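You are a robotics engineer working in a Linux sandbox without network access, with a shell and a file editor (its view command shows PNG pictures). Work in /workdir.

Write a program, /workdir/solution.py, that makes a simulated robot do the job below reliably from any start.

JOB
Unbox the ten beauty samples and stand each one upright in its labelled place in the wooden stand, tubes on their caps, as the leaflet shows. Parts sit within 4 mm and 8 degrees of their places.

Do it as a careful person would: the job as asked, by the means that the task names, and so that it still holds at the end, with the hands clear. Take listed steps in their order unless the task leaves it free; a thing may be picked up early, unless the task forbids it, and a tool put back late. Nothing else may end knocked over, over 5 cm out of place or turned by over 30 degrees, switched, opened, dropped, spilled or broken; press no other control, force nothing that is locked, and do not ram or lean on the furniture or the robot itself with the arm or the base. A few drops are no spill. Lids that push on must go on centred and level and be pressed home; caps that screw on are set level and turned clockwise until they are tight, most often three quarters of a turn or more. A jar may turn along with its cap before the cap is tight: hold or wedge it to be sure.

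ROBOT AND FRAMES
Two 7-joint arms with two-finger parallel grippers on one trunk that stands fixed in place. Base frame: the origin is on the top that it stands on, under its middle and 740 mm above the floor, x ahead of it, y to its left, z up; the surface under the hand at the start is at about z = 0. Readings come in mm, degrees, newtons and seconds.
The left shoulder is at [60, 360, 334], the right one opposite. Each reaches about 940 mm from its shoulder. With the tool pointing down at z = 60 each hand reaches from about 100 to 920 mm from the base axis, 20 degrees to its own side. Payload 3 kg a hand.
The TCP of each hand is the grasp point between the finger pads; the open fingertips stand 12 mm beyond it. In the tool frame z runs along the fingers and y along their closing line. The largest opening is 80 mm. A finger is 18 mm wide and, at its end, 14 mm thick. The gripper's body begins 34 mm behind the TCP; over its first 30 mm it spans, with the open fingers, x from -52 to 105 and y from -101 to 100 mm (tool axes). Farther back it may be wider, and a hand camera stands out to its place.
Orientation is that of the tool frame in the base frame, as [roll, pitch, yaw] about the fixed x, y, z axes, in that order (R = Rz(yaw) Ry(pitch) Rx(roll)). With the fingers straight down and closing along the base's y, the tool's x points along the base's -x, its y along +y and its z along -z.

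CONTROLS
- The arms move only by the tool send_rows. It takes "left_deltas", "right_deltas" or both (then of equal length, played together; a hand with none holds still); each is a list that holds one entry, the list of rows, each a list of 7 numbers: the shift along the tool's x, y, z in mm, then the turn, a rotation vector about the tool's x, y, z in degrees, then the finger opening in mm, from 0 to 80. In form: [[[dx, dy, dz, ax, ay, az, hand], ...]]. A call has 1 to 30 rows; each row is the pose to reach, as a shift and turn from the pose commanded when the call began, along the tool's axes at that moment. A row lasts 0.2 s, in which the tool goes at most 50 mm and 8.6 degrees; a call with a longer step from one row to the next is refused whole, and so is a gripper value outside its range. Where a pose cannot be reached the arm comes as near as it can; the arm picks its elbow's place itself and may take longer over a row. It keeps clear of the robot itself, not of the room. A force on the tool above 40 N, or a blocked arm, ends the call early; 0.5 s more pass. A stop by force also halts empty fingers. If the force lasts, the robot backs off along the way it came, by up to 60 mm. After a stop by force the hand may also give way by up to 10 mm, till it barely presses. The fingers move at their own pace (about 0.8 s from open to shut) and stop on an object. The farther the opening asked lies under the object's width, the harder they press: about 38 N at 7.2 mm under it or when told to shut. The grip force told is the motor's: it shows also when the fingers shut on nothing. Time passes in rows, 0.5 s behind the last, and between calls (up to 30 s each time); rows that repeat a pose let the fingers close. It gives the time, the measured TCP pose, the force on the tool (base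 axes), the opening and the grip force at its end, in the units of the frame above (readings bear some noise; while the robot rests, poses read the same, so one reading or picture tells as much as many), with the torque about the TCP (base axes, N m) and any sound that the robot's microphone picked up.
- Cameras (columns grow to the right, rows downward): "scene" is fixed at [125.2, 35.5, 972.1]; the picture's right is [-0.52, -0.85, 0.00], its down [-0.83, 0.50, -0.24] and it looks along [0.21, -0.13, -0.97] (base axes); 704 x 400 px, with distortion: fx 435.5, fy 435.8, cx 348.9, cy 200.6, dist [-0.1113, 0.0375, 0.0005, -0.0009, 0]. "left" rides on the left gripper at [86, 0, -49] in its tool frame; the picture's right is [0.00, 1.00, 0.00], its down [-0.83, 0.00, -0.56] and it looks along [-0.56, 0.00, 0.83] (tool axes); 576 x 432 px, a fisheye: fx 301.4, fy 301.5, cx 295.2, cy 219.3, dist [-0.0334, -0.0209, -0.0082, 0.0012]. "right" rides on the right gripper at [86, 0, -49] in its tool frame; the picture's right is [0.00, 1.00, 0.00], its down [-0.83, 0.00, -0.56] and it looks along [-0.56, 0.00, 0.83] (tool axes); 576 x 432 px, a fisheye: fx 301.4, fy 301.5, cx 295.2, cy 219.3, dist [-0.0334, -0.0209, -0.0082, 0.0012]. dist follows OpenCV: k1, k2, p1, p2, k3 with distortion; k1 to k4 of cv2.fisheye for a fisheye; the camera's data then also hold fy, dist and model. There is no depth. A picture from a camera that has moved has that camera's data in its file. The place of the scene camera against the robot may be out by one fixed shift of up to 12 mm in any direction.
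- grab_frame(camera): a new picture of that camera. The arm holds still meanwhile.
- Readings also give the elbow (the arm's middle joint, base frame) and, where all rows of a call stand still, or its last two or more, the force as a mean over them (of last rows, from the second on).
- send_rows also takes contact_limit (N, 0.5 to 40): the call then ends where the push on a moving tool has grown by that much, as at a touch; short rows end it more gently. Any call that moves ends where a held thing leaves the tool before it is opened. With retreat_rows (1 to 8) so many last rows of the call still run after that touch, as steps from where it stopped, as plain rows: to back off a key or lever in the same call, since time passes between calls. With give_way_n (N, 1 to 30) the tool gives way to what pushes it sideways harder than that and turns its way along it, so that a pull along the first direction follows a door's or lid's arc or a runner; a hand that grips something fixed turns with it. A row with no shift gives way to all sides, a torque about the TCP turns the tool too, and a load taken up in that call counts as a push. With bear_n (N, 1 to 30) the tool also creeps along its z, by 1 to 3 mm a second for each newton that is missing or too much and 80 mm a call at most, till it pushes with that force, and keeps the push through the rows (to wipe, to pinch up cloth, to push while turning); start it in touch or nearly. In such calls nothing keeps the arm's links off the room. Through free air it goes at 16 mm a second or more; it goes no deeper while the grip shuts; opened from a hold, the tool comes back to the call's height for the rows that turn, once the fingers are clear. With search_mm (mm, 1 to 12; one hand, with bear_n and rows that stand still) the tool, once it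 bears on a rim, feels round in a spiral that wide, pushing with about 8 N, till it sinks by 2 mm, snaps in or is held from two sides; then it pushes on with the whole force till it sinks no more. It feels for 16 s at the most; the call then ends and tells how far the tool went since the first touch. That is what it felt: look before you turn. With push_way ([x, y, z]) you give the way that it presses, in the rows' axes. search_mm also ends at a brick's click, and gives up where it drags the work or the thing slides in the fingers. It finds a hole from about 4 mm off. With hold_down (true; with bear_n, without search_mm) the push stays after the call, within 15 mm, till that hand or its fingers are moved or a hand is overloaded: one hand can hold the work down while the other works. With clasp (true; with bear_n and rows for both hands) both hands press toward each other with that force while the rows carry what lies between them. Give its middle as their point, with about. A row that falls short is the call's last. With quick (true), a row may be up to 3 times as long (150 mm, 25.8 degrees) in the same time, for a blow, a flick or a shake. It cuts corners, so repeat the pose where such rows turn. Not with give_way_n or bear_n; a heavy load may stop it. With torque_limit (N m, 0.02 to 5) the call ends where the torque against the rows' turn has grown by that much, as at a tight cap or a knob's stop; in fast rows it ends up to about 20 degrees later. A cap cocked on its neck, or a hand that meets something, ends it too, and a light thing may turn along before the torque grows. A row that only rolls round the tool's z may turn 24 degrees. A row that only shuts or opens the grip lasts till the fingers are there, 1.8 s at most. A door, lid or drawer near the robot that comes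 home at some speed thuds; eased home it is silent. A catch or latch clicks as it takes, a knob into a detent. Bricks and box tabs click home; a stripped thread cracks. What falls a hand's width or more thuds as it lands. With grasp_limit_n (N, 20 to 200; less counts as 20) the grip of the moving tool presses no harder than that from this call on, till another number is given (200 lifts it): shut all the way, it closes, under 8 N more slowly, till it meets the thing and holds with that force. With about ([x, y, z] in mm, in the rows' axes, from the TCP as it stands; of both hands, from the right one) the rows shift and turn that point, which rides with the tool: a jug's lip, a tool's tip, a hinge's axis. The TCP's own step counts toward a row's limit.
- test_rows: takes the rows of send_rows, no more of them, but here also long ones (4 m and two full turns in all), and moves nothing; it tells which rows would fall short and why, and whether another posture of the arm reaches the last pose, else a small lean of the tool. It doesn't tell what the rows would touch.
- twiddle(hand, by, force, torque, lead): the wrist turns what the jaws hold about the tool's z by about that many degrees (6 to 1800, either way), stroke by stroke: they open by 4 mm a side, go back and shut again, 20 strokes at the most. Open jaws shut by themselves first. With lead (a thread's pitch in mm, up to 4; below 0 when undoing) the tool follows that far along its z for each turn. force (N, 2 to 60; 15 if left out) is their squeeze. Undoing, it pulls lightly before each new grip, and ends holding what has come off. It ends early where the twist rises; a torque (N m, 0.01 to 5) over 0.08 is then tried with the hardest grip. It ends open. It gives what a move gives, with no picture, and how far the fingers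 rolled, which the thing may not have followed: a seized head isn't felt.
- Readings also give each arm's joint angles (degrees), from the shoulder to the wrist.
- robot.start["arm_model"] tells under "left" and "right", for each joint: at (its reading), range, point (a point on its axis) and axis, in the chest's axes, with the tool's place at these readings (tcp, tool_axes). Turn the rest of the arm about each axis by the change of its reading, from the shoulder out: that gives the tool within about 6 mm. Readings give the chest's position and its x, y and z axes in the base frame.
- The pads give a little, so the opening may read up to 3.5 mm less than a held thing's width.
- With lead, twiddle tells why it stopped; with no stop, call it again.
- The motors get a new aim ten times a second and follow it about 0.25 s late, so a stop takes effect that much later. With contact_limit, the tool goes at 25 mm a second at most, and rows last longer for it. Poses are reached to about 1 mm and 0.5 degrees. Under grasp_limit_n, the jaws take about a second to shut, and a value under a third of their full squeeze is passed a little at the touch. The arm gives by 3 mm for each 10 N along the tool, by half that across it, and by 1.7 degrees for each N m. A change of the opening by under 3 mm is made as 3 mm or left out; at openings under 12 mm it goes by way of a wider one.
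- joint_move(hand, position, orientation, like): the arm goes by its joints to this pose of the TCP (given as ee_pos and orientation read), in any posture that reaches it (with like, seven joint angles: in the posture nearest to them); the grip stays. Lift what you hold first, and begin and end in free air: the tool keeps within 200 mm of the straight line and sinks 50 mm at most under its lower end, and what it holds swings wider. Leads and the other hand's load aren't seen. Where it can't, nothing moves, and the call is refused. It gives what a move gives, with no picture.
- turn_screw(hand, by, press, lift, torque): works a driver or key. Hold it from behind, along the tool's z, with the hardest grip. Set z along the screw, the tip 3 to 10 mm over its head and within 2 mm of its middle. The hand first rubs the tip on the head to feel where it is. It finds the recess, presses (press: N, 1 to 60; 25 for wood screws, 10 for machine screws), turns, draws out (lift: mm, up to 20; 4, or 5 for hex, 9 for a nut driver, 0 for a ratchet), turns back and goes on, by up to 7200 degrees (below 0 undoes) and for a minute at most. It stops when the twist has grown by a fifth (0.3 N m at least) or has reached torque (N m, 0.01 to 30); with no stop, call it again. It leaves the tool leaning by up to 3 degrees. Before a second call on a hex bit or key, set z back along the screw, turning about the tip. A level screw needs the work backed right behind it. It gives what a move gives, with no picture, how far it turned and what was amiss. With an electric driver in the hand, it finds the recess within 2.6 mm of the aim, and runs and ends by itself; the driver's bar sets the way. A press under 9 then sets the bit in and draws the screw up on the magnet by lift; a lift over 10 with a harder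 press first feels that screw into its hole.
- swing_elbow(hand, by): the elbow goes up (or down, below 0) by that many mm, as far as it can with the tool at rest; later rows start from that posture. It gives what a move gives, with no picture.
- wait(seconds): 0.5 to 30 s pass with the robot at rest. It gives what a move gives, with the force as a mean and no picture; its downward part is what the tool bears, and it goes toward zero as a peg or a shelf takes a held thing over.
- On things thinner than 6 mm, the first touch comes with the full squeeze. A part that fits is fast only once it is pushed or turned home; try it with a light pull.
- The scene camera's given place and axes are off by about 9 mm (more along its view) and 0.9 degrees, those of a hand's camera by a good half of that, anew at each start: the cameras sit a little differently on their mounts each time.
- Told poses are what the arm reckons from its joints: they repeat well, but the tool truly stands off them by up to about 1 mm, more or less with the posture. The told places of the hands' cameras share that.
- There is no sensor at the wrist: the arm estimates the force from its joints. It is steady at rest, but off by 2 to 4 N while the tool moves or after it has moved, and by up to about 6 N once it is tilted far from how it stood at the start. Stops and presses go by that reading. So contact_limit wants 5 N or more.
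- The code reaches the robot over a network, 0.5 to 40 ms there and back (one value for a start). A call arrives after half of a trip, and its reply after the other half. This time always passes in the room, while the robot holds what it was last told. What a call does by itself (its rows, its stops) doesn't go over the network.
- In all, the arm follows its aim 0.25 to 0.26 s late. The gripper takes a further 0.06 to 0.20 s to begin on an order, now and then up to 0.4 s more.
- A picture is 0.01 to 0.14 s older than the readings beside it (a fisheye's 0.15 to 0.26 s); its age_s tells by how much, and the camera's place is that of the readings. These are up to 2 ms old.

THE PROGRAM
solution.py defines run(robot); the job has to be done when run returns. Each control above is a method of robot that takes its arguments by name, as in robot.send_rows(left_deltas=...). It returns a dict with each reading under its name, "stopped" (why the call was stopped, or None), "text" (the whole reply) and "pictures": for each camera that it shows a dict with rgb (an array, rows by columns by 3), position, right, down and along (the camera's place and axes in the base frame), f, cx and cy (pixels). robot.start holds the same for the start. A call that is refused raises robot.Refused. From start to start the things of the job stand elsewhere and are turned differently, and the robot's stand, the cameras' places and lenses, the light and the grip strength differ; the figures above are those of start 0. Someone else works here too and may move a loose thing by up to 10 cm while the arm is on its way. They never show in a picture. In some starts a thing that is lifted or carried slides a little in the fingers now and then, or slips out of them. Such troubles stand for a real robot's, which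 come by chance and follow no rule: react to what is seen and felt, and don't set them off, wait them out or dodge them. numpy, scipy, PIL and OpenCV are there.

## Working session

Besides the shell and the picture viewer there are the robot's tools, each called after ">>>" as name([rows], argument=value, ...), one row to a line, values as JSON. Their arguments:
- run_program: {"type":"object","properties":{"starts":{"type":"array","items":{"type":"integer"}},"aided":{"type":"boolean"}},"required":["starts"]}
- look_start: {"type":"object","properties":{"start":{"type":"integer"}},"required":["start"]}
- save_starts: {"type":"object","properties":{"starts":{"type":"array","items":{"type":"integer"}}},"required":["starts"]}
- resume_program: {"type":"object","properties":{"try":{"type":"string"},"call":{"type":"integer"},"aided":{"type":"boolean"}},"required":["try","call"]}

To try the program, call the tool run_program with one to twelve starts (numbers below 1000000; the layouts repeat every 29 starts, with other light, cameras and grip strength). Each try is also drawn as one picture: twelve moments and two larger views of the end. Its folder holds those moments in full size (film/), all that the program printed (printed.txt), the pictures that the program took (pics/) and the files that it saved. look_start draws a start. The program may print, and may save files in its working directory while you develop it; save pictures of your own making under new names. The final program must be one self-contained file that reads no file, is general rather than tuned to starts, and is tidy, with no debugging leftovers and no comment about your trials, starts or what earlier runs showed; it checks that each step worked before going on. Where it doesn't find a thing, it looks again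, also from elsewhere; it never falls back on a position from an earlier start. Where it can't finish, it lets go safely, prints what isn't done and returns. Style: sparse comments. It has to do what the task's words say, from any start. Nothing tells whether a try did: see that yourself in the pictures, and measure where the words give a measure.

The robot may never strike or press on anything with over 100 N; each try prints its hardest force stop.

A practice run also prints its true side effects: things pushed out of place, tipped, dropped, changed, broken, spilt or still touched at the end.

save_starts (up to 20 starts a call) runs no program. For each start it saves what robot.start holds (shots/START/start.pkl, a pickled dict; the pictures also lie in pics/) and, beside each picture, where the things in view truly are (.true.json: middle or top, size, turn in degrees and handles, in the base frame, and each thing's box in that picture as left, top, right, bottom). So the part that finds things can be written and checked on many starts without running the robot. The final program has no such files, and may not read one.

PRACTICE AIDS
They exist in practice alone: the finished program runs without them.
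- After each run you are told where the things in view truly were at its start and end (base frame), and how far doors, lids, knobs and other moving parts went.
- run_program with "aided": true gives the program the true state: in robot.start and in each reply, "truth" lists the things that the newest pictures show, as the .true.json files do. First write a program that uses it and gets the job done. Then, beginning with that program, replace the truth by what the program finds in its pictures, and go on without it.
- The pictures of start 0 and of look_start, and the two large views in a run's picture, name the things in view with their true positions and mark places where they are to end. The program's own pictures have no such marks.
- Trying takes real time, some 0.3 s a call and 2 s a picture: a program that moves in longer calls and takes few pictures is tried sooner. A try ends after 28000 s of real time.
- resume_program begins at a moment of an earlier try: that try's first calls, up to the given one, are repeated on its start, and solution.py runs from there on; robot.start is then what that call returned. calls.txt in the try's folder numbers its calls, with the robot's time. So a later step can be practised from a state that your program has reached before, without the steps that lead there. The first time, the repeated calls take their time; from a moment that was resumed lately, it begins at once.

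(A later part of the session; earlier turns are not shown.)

View /workdir/v/a.png

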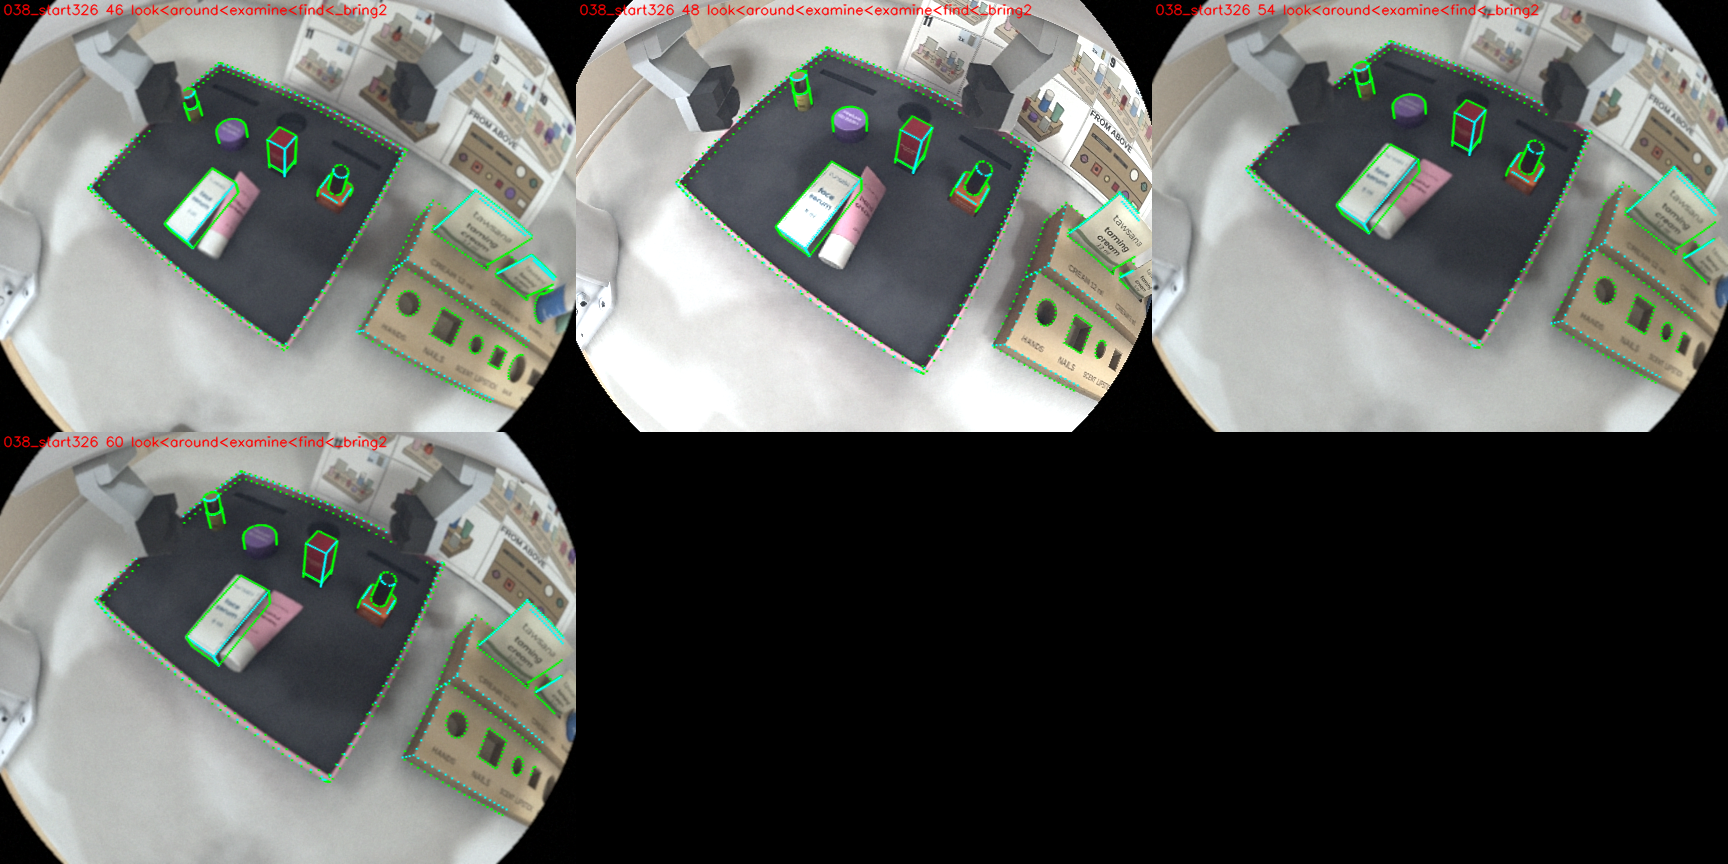

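```bash
cd /workdir; cat dev/al.py; cat runs/038_start326/printed.txt | tail -30; cat src/b_things.py
```

```text
# al.py run:call ... -> last picture at/before call with believed scene
from vz import *
ims=[]
for a in sys.argv[1:]:
    name,call=a.split(':'); R=Run(name); J=R.J
    i=[i for i,(t,c,r) in enumerate(R.L) if r['call']<=int(call)][-1]
    v=R.view(i); R.restore(v); im=big(v,1,1.15)
    for x in [J.stand,J.box]+J.samples:
        if x.pose is not None: draw(im,at(R,v,x,x.pose),np.zeros(6),1,(0,255,0),120)
    ims.append(label(im[::-1,::-1].copy(),f'{name} {i} {v.tag}'))
while len(ims)%3 and len(ims)>3: ims.append(ims[0]*0)
cv2.imwrite('v/a.png',np.vstack([np.hstack(ims[i:i+3]) for i in range(0,len(ims),3)]))
[205] 205 swing<travel<_travel<arrange<hand_over<_bring2 stopped (right hand): the held thing left the tool; the commanded pose {'heard': 'thud'}
[205] the hand cream left the fingers
[229] 229 drag<_bring2 row 5 (right hand): CONTACT; the commanded pose now lies on 
[247] 247 drag<_bring2 row 10 (right hand): CONTACT; the commanded pose now lies o 
[266] 266 drag<_bring2 row 9 (right hand): CONTACT; the commanded pose now lies on 
[285] 285 drag<_bring2 row 10 (right hand): CONTACT; the commanded pose now lies o 
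[402] 402 drag<_bring2 row 10 (right hand): CONTACT; the commanded pose now lies o 
[403] 403 drag<_bring2 row 4 (right hand): the force on the tool passed its limit  
[415] 415 drag<_bring2 row 10 (right hand): CONTACT; the commanded pose now lies o 
[416] 416 drag<_bring2 row 7 (right hand): the force on the tool passed its limit  
[428] 428 drag<_bring2 row 9 (right hand): CONTACT; the commanded pose now lies on 
[429] 429 drag<_bring2 row 3 (right hand): the force on the tool passed its limit  
[441] 441 drag<_bring2 row 9 (right hand): CONTACT; the commanded pose now lies on 
[442] 442 drag<_bring2 row 5 (right hand): the force on the tool passed its limit  
[468] 468 drag<_bring2 row 9 (right hand): CONTACT; the commanded pose now lies on 
[487] 487 drag<_bring2 row 9 (right hand): CONTACT; the commanded pose now lies on 
[506] 506 drag<_bring2 row 10 (right hand): CONTACT; the commanded pose now lies o 
[507] 507 drag<_bring2 row 7 (right hand): the force on the tool passed its limit  
[526] 526 drag<_bring2 row 9 (right hand): CONTACT; the commanded pose now lies on 
[546] 546 drag<_bring2 row 9 (right hand): CONTACT; the commanded pose now lies on 
[547] 547 drag<_bring2 row 9 (right hand): the force on the tool passed its limit  
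[563] the box seems to have been moved
[741] All ten samples stand in their places.
[741] real 1104 cpu 252 pics 160 t 1335.4 refused 0 MB 446


# ---------------------------------------------------------------- the things
# A thing's frame is at the middle of its foot, with z up and its label facing -x.

Hole = namedtuple('Hole', 'x y top depth width round')
HOLE_DEPTH = 20
BOX_TOP, FOAM_TOP, POCKET_FLOOR = 34, 24, 4
SACHET_LEAN = pose((1.3, 0, 0), rot(Y, 2.5))
ANY_WAY, BOTH_WAYS, BY_FACES = range(0, 360, 5), (0, 90, 180, 270), (90, 270)


class Thing:
    """symmetry: the turn about z that leaves its shape alone; marks: (colour, edges, directions away from it)."""

    def __init__(self, name, hulls, symmetry=360, marks=()):
        self.name, self.hulls, self.symmetry, self.marks = name, hulls, symmetry, marks
        self.pose = self.last_pose = None
        self.corners = np.vstack([hull.corners for hull in hulls])
        self.girth = 2 * np.ptp(self.corners, axis=0).sum()
        self.length = self.corners[:, Z].max()
        self.rests = [pose()]
        self.colour = next((hull.colour for hull in hulls if hull.colour not in ('white', 'gold')), 'white')
        self.coloured = [hull for hull in hulls if hull.colour == self.colour]

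    def solids(self):
        return [] if self.pose is None else placed(self.pose, self.hulls)

    def middle(self, at):
        return carry(at, [self.length / 2 * UP])[..., 0, :]

    def twins(self, at):
        """The poses in which it fills the same space."""
        return at[None]

    def forget(self):
        if self.pose is not None:
            self.pose, self.last_pose = None, self.pose


class Sample(Thing):
    """packed: its pose in the box; ways, heights: where the fingers can hold it from above."""

    def __init__(self, name, hulls, hole, packed, symmetry, ways, heights):
        super().__init__(name, hulls, symmetry)
        self.hole, self.packed, self.ways, self.heights = hole, packed, ways, heights
        self.skin = np.vstack([hull.skin(4)[0] for hull in hulls])
        self.thin = self.corners[:, X].max() < 5
        self.seat = pose((hole.x, hole.y, hole.top - HOLE_DEPTH)) @ (SACHET_LEAN if self.thin else pose())
        turns = [pose(), spun(Y, max(90, tilt_of(packed)))]
        if symmetry == 180 and not self.thin:
            turns.append(spun(Y, 90) @ spun(Z, 90))
        if symmetry == 10 or len(hulls) == 1:
            turns.append(spun(Y, 180))
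        self.foot_hold = 11 if len(hulls) > 1 and not self.thin else 26
        self.soft = 'carton' in name or self.thin
        self.reversible = len({hull.colour for hull in hulls}) == 1
        self.rests = [raised(turn, -carry(turn, self.corners)[:, Z].min()) for turn in turns]
        self.flips = [end @ spun(Z, turn) for end in (pose(), pose(self.length * UP, rot(X, 180))) for turn in (0, 180)]
        self.printed = np.array([1, 1 if self.thin or hole.round else -1, -1, -1])
        self.ink = 3.0 * self.printed
        self.done = self.tried = False
        self.failures = Counter()

    def twins(self, at):
        ends = self.flips[:1 + 2 * self.reversible:2]
        return np.array([at @ end @ spun(Z, turn) for end in ends for turn in range(0, 360, self.symmetry)])

    def heading(self):
        """Points on the print that marks its top, and their normal; printed tells which flips of it bear print."""
        if self.hole.round:
            return grid(range(-10, 11, 2), range(-10, 11, 2), [self.length]), UP
        depth, width, length = self.corners.max(0)
        return grid([-depth], np.linspace(-0.55, 0.55, 20) * width, np.linspace(0.77, 0.88, 6) * length), -np.eye(3)[X]


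def solids_of(things):
    return [solid for thing in things for solid in thing.solids()]


def sachet(width, thickness, length):
    pillow = [(0.05, 0.15), (0.2, 0.68), (0.35, 0.95), (0.5, 1), (0.65, 0.95), (0.8, 0.68), (0.95, 0.15)]
    return [block((-0.4, 0.4), (-width / 2, width / 2), (0, length), 'cream'),
            lofted('cream', circle(12), *[(z * length, t * thickness / 2, width / 2 - 4) for z, t in pillow])]


def tube(colour, diameter, cap, width, length):
    radius = diameter / 2
    belly = np.array([(cap, radius, radius), (length, 0.5, width / 2)]).T @ (0.68, 0.32) + (0, 0.2, 0.45)
    return [barrel('white', 0.5, cap, diameter),
            lofted(colour, circle(24), (cap, radius, radius), belly, (length, 0.5, width / 2))]


def make_samples():
    def pocket(x, y):
        return pose((x, y, POCKET_FLOOR))

    def lying(x, y, z, tilt):
        return pose((x, y, z), rot(Y, tilt))

    return [
        Sample('large sachet', sachet(75, 8, 100), Hole(45, 98.5, 46, 9.6, 80, False),
               pocket(90, 85), 180, BY_FACES, (88, 92, 96)),
        Sample('small sachet', sachet(60, 6, 80), Hole(45, 12, 46, 8.6, 65, False),
               pocket(90, -95), 180, BY_FACES, (70, 74, 78)),
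        Sample('shampoo can', [barrel('blue', 1, 76, 35.2), barrel('white', 76, 106, 34.6)],
               Hole(46.4, -58.4, 46, 38, 38, True), pocket(88, -8), 10, ANY_WAY, (92, 98)),
        Sample('mask tube', tube('mint', 27.2, 21.5, 41.2, 95), Hole(46.5, -118.7, 46, 30, 30, True),
               lying(-108, 90, 40.5, 99), 180, BOTH_WAYS, (76, 82, 88)),
        Sample('hand cream', tube('pink', 22.2, 20, 33.3, 85), Hole(-30, 123.5, 28, 25, 25, True),
               lying(-104, -88, 38.5, 99), 180, BOTH_WAYS, (68, 74, 80)),
        Sample('nail polish', [lofted('orange', ROUNDED_SQUARE, (0, 14, 14), (34, 14, 14), (36, 13, 13)),
                               barrel('black', 36, 68, 15.2, 13.8)],
               Hole(-30, 71.1, 28, 31, 31, False), pocket(28, -100), 90, ANY_WAY, (58, 62, 66)),
        Sample('scent vial', [barrel('yellow', 0, 44, 17.2), barrel('gold', 44, 64, 16)],
               Hole(-30, 24, 28, 20, 20, True), pocket(30, 100), 10, ANY_WAY, (56, 60, 64)),
        Sample('lipstick', [block((-10, 10), (-10, 10), (0, 28), 'gold'), block((-10, 10), (-10, 10), (28, 70), 'red')],
               Hole(-30, -18.1, 28, 23, 23, False), pocket(28, -35), 90, BOTH_WAYS, (60, 64, 68, 71)),
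        Sample('lip balm', [lofted('purple', circle(24), (0, 16, 16), (1, 17, 17), (36.8, 17, 17), (38, 15.8, 15.8))],
               Hole(-30, -67.4, 28, 37, 37, True), pocket(28, 35), 10, ANY_WAY, (36, 39, 42)),
        Sample('serum carton', [block((-10, 10), (-15.8, 15.8), (0, 75), 'white')],
               Hole(-30, -122.6, 28, 23, 35, False), lying(-100.5, 0, 34, 90), 180, BOTH_WAYS, (62, 67, 72)),
    ]


def rim(hole):
    shape = circle(32) if hole.round else SQUARE
    corners = np.c_[shape * (hole.depth / 2, hole.width / 2) + (hole.x, hole.y), np.full(len(shape), hole.top)]
    edges = np.stack([corners, np.roll(corners, -1, 0)], 1)
    return 'wood', edges, unit(np.cross(UP, edges[:, 1] - edges[:, 0]))


STAND = [block((-75, 0), (-150, 150), (0, 28), 'wood'), block((0, 75), (-150, 150), (0, 46), 'wood')]
BOX = ([block((-125, 125), (-142, 142), (0, FOAM_TOP), 'dark')]
       + [block((x - 1.5, x + 1.5), (-145, 145), (0, BOX_TOP), 'rose') for x in (-126.5, 126.5)]
       + [block((-128, 128), (y - 1.5, y + 1.5), (0, BOX_TOP), 'rose') for y in (-143.5, 143.5)])
FOAM_SPOTS = grid([-55], (-70, -35, 0, 35, 70), [FOAM_TOP])
LEAFLET_WIDTH, LEAFLET_LEAN = 420, 27
LEAFLET = [block((0, 180), (-235, 235), (0, 300))]
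WALL = [block((0, 300), (-1500, 1500), (0, 1500))]
ROOM = placed(pose(), [block((-300, 1500), (-1500, 1500), (-100, 0)),
                       block((-150, 55), (-50, 65), (0, 200)), block((-300, 10), (-30, 45), (200, 700))])
ARM_BASE = barrel(None, 0, 130, 200)
TOPMOST = 135
UNEXPLORED = placed(pose(), [block((100, 800), (-900, 900), (0, TOPMOST))])
FAR_SIDE = placed(pose(), [block((480, 800), (-900, 900), (0, 270)), block((670, 970), (-1500, 1500), (0, 1500))])
```

```bash
cd /workdir; grep -E "^(40[23]|41[56]|42[89]|44[12]|50[67]|54[67]|24[78]) " runs/038_start326/trace.txt | cut -c1-420; cat src/c_arm.py src/f_moves.py
```

```text
247 t435.2 send r drag<_bring2 p[301.9  96.1  56.8] q[ 59  24   3 133  -3  22 -26] F[-0.7, 0.5, 2.1] op0.0 stopped in row 10 (right hand): CONTACT; the commanded pose now lies on the row's line, as far along as the tool got 
248 t438.1 send r drag<_bring2 p[302.4  61.4  43. ] q[ 57  24   3 139  -4  18 -27] F[0.4, 1.3, 2.0] op0.0  
402 t697.9 send r drag<_bring2 p[293.2 125.1  56.2] q[ 48  28  14 128 -16  26 -15] F[-0.4, 0.6, 1.4] op0.0 stopped in row 10 (right hand): CONTACT; the commanded pose now lies on the row's line, as far along as the tool got 
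403 t699.1 send r drag<_bring2 p[295.  130.7  56.3] q[ 48  28  14 127 -16  26 -15] F[0.2, 0.0, 1.1] op0.6 stopped in row 4 (right hand): the force on the tool passed its limit at 40 N (the readings are from after the stop); the commanded pose is now the measured one 
415 t725.0 send r drag<_bring2 p[293.1 130.1  56.1] q[ 51  28  12 128 -13  25  -1] F[-0.2, -0.1, 4.6] op0.0 stopped in row 10 (right hand): CONTACT; the commanded pose now lies on the row's line, as far along as the tool got 
416 t726.8 send r drag<_bring2 p[304.1 141.3  55.8] q[ 51  30  12 124 -13  27  -2] F[-1.0, 0.7, 3.6] op2.1 stopped in row 7 (right hand): the force on the tool passed its limit at 40 N (the readings are from after the stop); the commanded pose is now the measured one 
428 t752.2 send r drag<_bring2 p[297.9 134.   56.1] q[ 51  29  12 126 -13  26  73] F[0.3, -0.4, 2.2] op0.0 stopped in row 9 (right hand): CONTACT; the commanded pose now lies on the row's line, as far along as the tool got 
429 t753.3 send r drag<_bring2 p[301.2 136.9  56.2] q[ 51  29  12 126 -13  27  73] F[0.8, 0.9, 2.0] op0.0 stopped in row 3 (right hand): the force on the tool passed its limit at 40 N (the readings are from after the stop); the commanded pose is now the measured one 
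441 t778.6 send r drag<_bring2 p[298.  135.1  55.8] q[ 51  29  12 126 -13  26  73] F[0.6, 0.7, 3.8] op0.0 stopped in row 9 (right hand): CONTACT; the commanded pose now lies on the row's line, as far along as the tool got 
442 t780.2 send r drag<_bring2 p[306.3 142.2  56.1] q[ 51  30  12 124 -13  27  73] F[-0.4, -0.2, 7.2] op0.6 stopped in row 5 (right hand): the force on the tool passed its limit at 40 N (the readings are from after the stop); the commanded pose is now the measured one 
506 t922.0 send r drag<_bring2 p[308.5 103.2  55.4] q[ 58  26   4 131  -4  23 -26] F[-0.3, 1.8, 2.6] op0.0 stopped in row 10 (right hand): CONTACT; the commanded pose now lies on the row's line, as far along as the tool got 
507 t923.9 send r drag<_bring2 p[319.3  91.3  52.1] q[ 56  26   4 132  -4  23 -28] F[0.7, 1.5, 2.1] op0.0 stopped in row 7 (right hand): the force on the tool passed its limit at 40 N (the readings are from after the stop); the commanded pose is now the measured one 
546 t1008.8 send r drag<_bring2 p[302.4 137.7  56. ] q[ 51  29  12 125 -13  27  73] F[0.3, -0.4, 2.2] op0.0 stopped in row 9 (right hand): CONTACT; the commanded pose now lies on the row's line, as far along as the tool got 
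547 t1011.0 send r drag<_bring2 p[317.  151.7  56. ] q[ 51  31  12 121 -12  29  72] F[-1.2, 1.0, 4.3] op0.0 stopped in row 9 (right hand): the force on the tool passed its limit at 40 N (the readings are from after the stop); the commanded pose is now the measured one 


# ---------------------------------------------------------------- the arms

DOWN = np.diag([-1.0, 1.0, -1.0])
FINGERTIP, PAD_GIVE = 12, 1.3
CAMERA_PLACE, CAMERA_DIP = np.array([86.0, 0.0, -49.0]), 55.8
FINGER = np.array([(x, y, z) for x in (-9, 9) for y, z in ((0, 12), (14, 12), (27, -24), (27, -34), (0, -8), (8, -34))])
FINGERS = {side: Hull(FINGER * (1, side, 1)) for side in (-1, 1)}
PALM = [lofted(None, SQUARE, (-34, 21, 102), (-60, 24, 102), (-100, 31, 102)),
        block((-52, -25), (-17, 17), (-78, -37)),
        block((76, 113), (-17, 17), (-78, -38)),
        block((25, 90), (-8, 8), (-105, -65)),
        block((-28, 28), (-98, 98), (-140, -100)),
        lofted(None, circle(12), (-100, 47, 47), (-190, 47, 47))]
FINGER_SKIN = FINGERS[1].skin(4)[0]
PALM_SKIN = np.vstack([hull.skin(spacing)[0] for hull, spacing in zip(PALM, (9, 8, 9, 14, 22, 22))])
LINK_RADII = np.r_[80, 76, 76, 70, 62, np.full(12, 58), 46, 46, np.full(3, 58)]
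FOREARM = np.array([(0, 0, -330), (0, 0, -265), (0, 30, -205), (0, 60, -140), (0, 68, -70), (0, 70, 0), (0, 0, 0)])


def hand_solids(tool, opening):
    return placed(tool, PALM) + [(tool @ pose((0, side * opening / 2, 0)), FINGERS[side]) for side in FINGERS]


def hand_balls(tool, opening):
    finger = FINGER_SKIN + (0, opening / 2, 0)
    points = np.vstack([finger, finger * (1, -1, 1), PALM_SKIN])
    return carry(tool, points), np.r_[np.zeros(2 * len(finger)), np.full(len(PALM_SKIN), 2.0)]


def gaps_to_links(points, links):
    return (size(points[:, None] - links) - LINK_RADII[:len(links)]).min(1)


class Arm:
    UPPER, FORE, WRIST = np.array([82.5, 0, 316]), np.array([-82.5, 0, 384]), np.array([-88.0, 0, 207])

    def __init__(self, robot, name):
        self.robot, self.name = robot, name
        model = robot.start['arm_model'][name]
        self.limits = np.array(model['range'])
        self.shoulder = np.array(model['point'][0]) + robot.start['chest position']
        self.side = 1 if name == 'left' else -1
        self.signs = np.where(np.arange(7) % 2, 1, -self.side)
        self.read(robot.start)
        self.aim, self.asked = self.tool, min(80.0, self.opening)
        self.held = self.hold = self.grey = None
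        self.gentle = False
        camera = robot.start['pictures'][name]
        axes = Rotation.from_matrix(np.transpose([camera[key] for key in ('right', 'down', 'along')])).as_matrix()
        self.mount = pose(CAMERA_PLACE, self.tool[:3, :3].T @ axes)

    def read(self, reply):
        def value(key):
            return np.array(reply[f'{self.name}_{key}'], float)

        self.tool = pose(value('ee_pos'), Rotation.from_euler('xyz', value('orientation'), degrees=True).as_matrix())
        self.joints, self.opening = value('joint angles'), float(value('opening'))

    def chain(self, joints):
        turns = list(itertools.accumulate(
            (rot(Y if i % 2 else Z, angle) for i, angle in enumerate(joints * self.signs)), np.matmul))
        elbow = self.shoulder + turns[2] @ self.UPPER
        wrist = elbow + turns[3] @ self.FORE
        return turns, elbow, wrist, pose(wrist + turns[5] @ self.WRIST, turns[6])

    def tool_at(self, joints):
        return self.chain(joints)[3]

    def links(self, joints):
        """Middles of balls that cover the links; the first 12 are the column and the upper arm."""
        turns, elbow, wrist, tool = self.chain(joints)
        return np.vstack([self.shoulder * (1, 1, 0) + (15, 0, 10),
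                          np.linspace(self.shoulder * (1, 1, 0.25), self.shoulder, 5),
                          self.shoulder + np.outer((-70, 70), turns[1][:, Y]),
                          self.shoulder + np.outer((75, 145, 215), turns[2][:, Z]),
                          elbow - turns[2] @ (45, 0, 55),
                          elbow + np.outer((-55, 55), turns[3][:, Y]),
                          carry(pose(wrist, turns[4]), FOREARM * (1, -self.side, 1)),
                          carry(tool, [(0, 0, -215)])])

    def margin(self, joints):
        return np.minimum(joints - self.limits[:, 0], self.limits[:, 1] - joints)

    def postures(self, tool):
        """Joint angles that reach the pose, for a range of angles of the last joint."""
        last = np.arange(self.limits[6, 0] + 4, self.limits[6, 1] - 3, 2.5) * self.signs[6]
        hand = tool[:3, :3] @ rot(Z, -last)
        span = tool[:3, 3] - times(hand, self.WRIST) - self.shoulder
        upper, fore = size(self.UPPER), size(self.FORE)
        straight = np.arcsin(self.UPPER[X] / upper) - np.arcsin(self.FORE[X] / fore)
        found = []
        with np.errstate(invalid='ignore', divide='ignore'):
            bend = np.degrees(straight + np.arccos((size(span) ** 2 - upper ** 2 - fore ** 2) / (2 * upper * fore)))
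            in_fore = times(rot(Y, -bend), self.UPPER) + self.FORE
            in_hand = times(np.swapaxes(hand, 1, 2), span)
            for flip in (1, -1):
                nod = (flip * np.arccos(in_fore[:, Z] / np.hypot(in_hand[:, X], in_hand[:, Z]))
                       - np.arctan2(in_hand[:, X], in_hand[:, Z]))
                nod = (np.degrees(nod) + 107) % 360 - 107
                across = times(rot(Y, nod), in_hand) / in_fore[:, :1]
                roll = np.degrees(np.arctan2(-across[:, Y], across[:, X]))
                arm = hand @ rot(Y, -nod) @ rot(Z, -roll) @ rot(Y, -bend)
                for back in (1, -1):
                    first = np.degrees([np.arctan2(back * arm[:, 1, 2], back * arm[:, 0, 2]),
                                        back * np.arccos(np.clip(arm[:, 2, 2], -1, 1)),
                                        np.arctan2(back * arm[:, 2, 1], -back * arm[:, 2, 0])])
                    found.append(np.c_[first.T, bend, roll, nod, last] * self.signs)
        found = np.vstack(found)
        return found[(self.margin(found).min(-1) > 4) & (abs(found[:, 4]) < 125)]

    def strain(self, joints):
        """How awkward postures are: near a joint's end, stretched out, bent back, or with the elbow to the side."""
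        tight = np.maximum(0, 1 - self.margin(joints) / (25, 20, 25, 15, 25, 20, 14))
        stretched = np.maximum(0, 1 - (joints[..., 3] - 27) / 35)
        twisted = (joints[..., [0, 2, 4]] / (130, 70, 90)) ** 2
        bent_back = np.maximum(0, (-50, 15) - joints[..., [1, 5]]) / (15, 12)
        return 10 * (tight ** 2).sum(-1) + 10 * stretched ** 2 + twisted.sum(-1) + (bent_back ** 2).sum(-1)

    def follow(self, tools):
        """(strain, postures) for passing smoothly through the poses, or None."""
        costs = trails = None
        for tool in tools:
            found = self.postures(tool)
            if not len(found):
                return None
            strain = self.strain(found) / len(tools)
            kept = np.argsort(strain)[:60]
            found, strain = found[kept], strain[kept]
            if trails is None:
                costs, trails = strain, found[:, None]
            else:
                total = costs + (size(found[:, None] - trails[:, -1]) / 45) ** 4
                costs = total.min(1) + strain
                trails = np.concatenate([trails[total.argmin(1)], found[:, None]], 1)
        return costs.min(), trails[costs.argmin()]

    def balls(self, joints, opening, load=None):
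        """Balls that cover the hand and its load, given as (sample, hold)."""
        tool = self.tool_at(joints)
        points, radii = hand_balls(tool, opening)
        if load:
            sample, hold = load
            points = np.vstack([points, carry(tool @ inverse(hold), sample.skin[::3])])
            radii = np.r_[radii, np.full(len(points) - len(radii), 2.0)]
        return points, radii

    def load(self):
        return (self.held, self.hold) if self.held else None

    def solids(self):
        return hand_solids(self.tool, self.opening)

    def rows(self, goals, openings=None, **limits):
        """Moves through the poses, one row each; tells whether the last one was reached."""
        openings = openings or [self.asked] * len(goals)
        rows = [[*map(float, step_between(self.aim, goal)), float(opening)] for goal, opening in zip(goals, openings)]
        reply = self.robot.send_rows(**{f'{self.name}_deltas': [rows]}, **limits)
        self.read(reply)
        self.asked = openings[-1]
        miss = step_between(goals[-1], self.tool)
        reached = not reply['stopped'] and size(miss[:3]) < 4 and size(miss[3:]) < 3
        self.aim = goals[-1] if reached else self.tool
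        return reached

    def line(self, start, goal, pace):
        step = step_between(start, goal)
        count = int(np.clip(np.ceil(max(size(step[:3]) / pace, size(step[3:]) / 6)), 1, 24))
        return list(start @ from_step(np.outer(np.arange(1, count + 1) / count, step)))

    def glide(self, goal, pace=30, opening=None, **limits):
        goals = self.line(self.aim, goal, pace) + [goal]
        return self.rows(goals, None if opening is None else [opening] * len(goals), **limits)

    def trimmed(self, goal):
        """The goal, with half of what the motors now leave over taken out."""
        return pose((self.aim[:3, 3] - self.tool[:3, 3]) / 2) @ goal

    def set_fingers(self, opening):
        self.rows([self.aim], [opening])

    def grip(self, gently):
        limit = {} if gently == self.gentle else {'grasp_limit_n': 20 if gently else 200}
        self.gentle = gently
        self.rows([self.aim], [0], **limit)

    def downward(self):
        return (-UP @ self.aim[:3, :3]).tolist()

    def feel_for_hole(self):
        self.rows([self.aim] * 2, bear_n=6, search_mm=3.5, push_way=self.downward())
        self.aim = self.tool

    def swing(self, joints, splits=3):
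        """Goes to the posture by the joints, in shorter pieces where that is refused; tells whether it got there."""
        goal = self.tool_at(joints)
        angles = Rotation.from_matrix(goal[:3, :3]).as_euler('xyz', degrees=True)
        try:
            reply = self.robot.joint_move(hand=self.name, position=goal[:3, 3].tolist(), orientation=angles.tolist(),
                                          like=joints.tolist())
        except self.robot.Refused:
            if abs(joints - self.joints).max() < 15:
                return self.glide(goal)
            return splits > 0 and self.swing((self.joints + joints) / 2, splits - 1) and self.swing(joints, splits - 1)
        self.read(reply)
        reached = not reply['stopped'] and size(self.tool[:3, 3] - goal[:3, 3]) < 6
        self.aim = goal if reached else self.tool
        return reached


# ---------------------------------------------------------------- getting about

def hops(arm, start, goal):
    """Splits a line in joint space so that the tool keeps near a straight line in each piece."""
    places = np.array([arm.tool_at(joints)[:3, 3] for joints in np.linspace(start, goal, 9)])
    stray = size(places - np.linspace(places[0], places[-1], 9)).max()
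    if stray < 120 and places[:, Z].min() > min(places[0, Z], places[-1, Z]) - 30:
        return [goal]
    return hops(arm, start, (start + goal) / 2) + hops(arm, (start + goal) / 2, goal)


class Mover(Planner):
    def check_grip(self, arm):
        if sample := arm.held:
            sample.pose = arm.tool @ inverse(arm.hold)
            if arm.opening < (1.6 if arm.gentle else 0.4):
                arm.held = None
                sample.forget()
                raise Surprise(f'the {sample.name} left the fingers')

    def travel(self, arm, goal):
        for attempt in range(4):
            if abs(arm.joints - goal).max() < 4 and size(arm.tool[:3, 3] - arm.tool_at(goal)[:3, 3]) < 4:
                return
            path = [arm.joints] + self.route(arm, goal, direct=attempt == 0)
            arrived = all(arm.swing(joints) for pair in zip(path, path[1:]) for joints in hops(arm, *pair))
            self.check_grip(arm)
            if arrived:
                return
        raise Setback(f'the {arm.name} arm did not get there')

    def arrange(self, arm, goal, other_goal):
        """Brings the other arm to its posture and then this one, by way of parking where they cross."""
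        other = self.other(arm)
        across = arm.side * arm.tool[Y, 3] < 0 and self.gap_between(other, other.joints, arm.joints, hands=False) < 40
        crossing = across or self.gap_between(other, other_goal, arm.joints, other.load()) < 40
        for parked_first in ([], [arm], [other, arm])[int(crossing):]:
            try:
                for each in parked_first:
                    self.travel(each, self.parked[each][0])
                self.travel(other, other_goal)
                return self.travel(arm, goal)
            except Setback as setback:
                failure = setback
        raise failure

    def go(self, arm, goal, **how):
        if any(sample.pose is None for sample in self.samples):
            how.setdefault('contact_limit', 10)
        reached = arm.glide(goal, **how)
        self.check_grip(arm)
        if not reached:
            raise Setback(f'the {arm.name} hand stopped short')

    def rise(self, arm):
        """Lifts the hand and its load straight up, gently at first, as far toward a safe height as it goes."""
        lowest = arm.balls(arm.joints, arm.opening, arm.load())[0][:, Z].min()
        for rise in np.arange(SAFE_HEIGHT - lowest, 5, -20):
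            goal = raised(arm.aim, rise)
            if len(arm.postures(goal)):
                clear = raised(arm.aim, min(rise, 25))
                arm.rows(arm.line(arm.aim, clear, 7) + arm.line(clear, goal, 30))
                break
        self.check_grip(arm)
```

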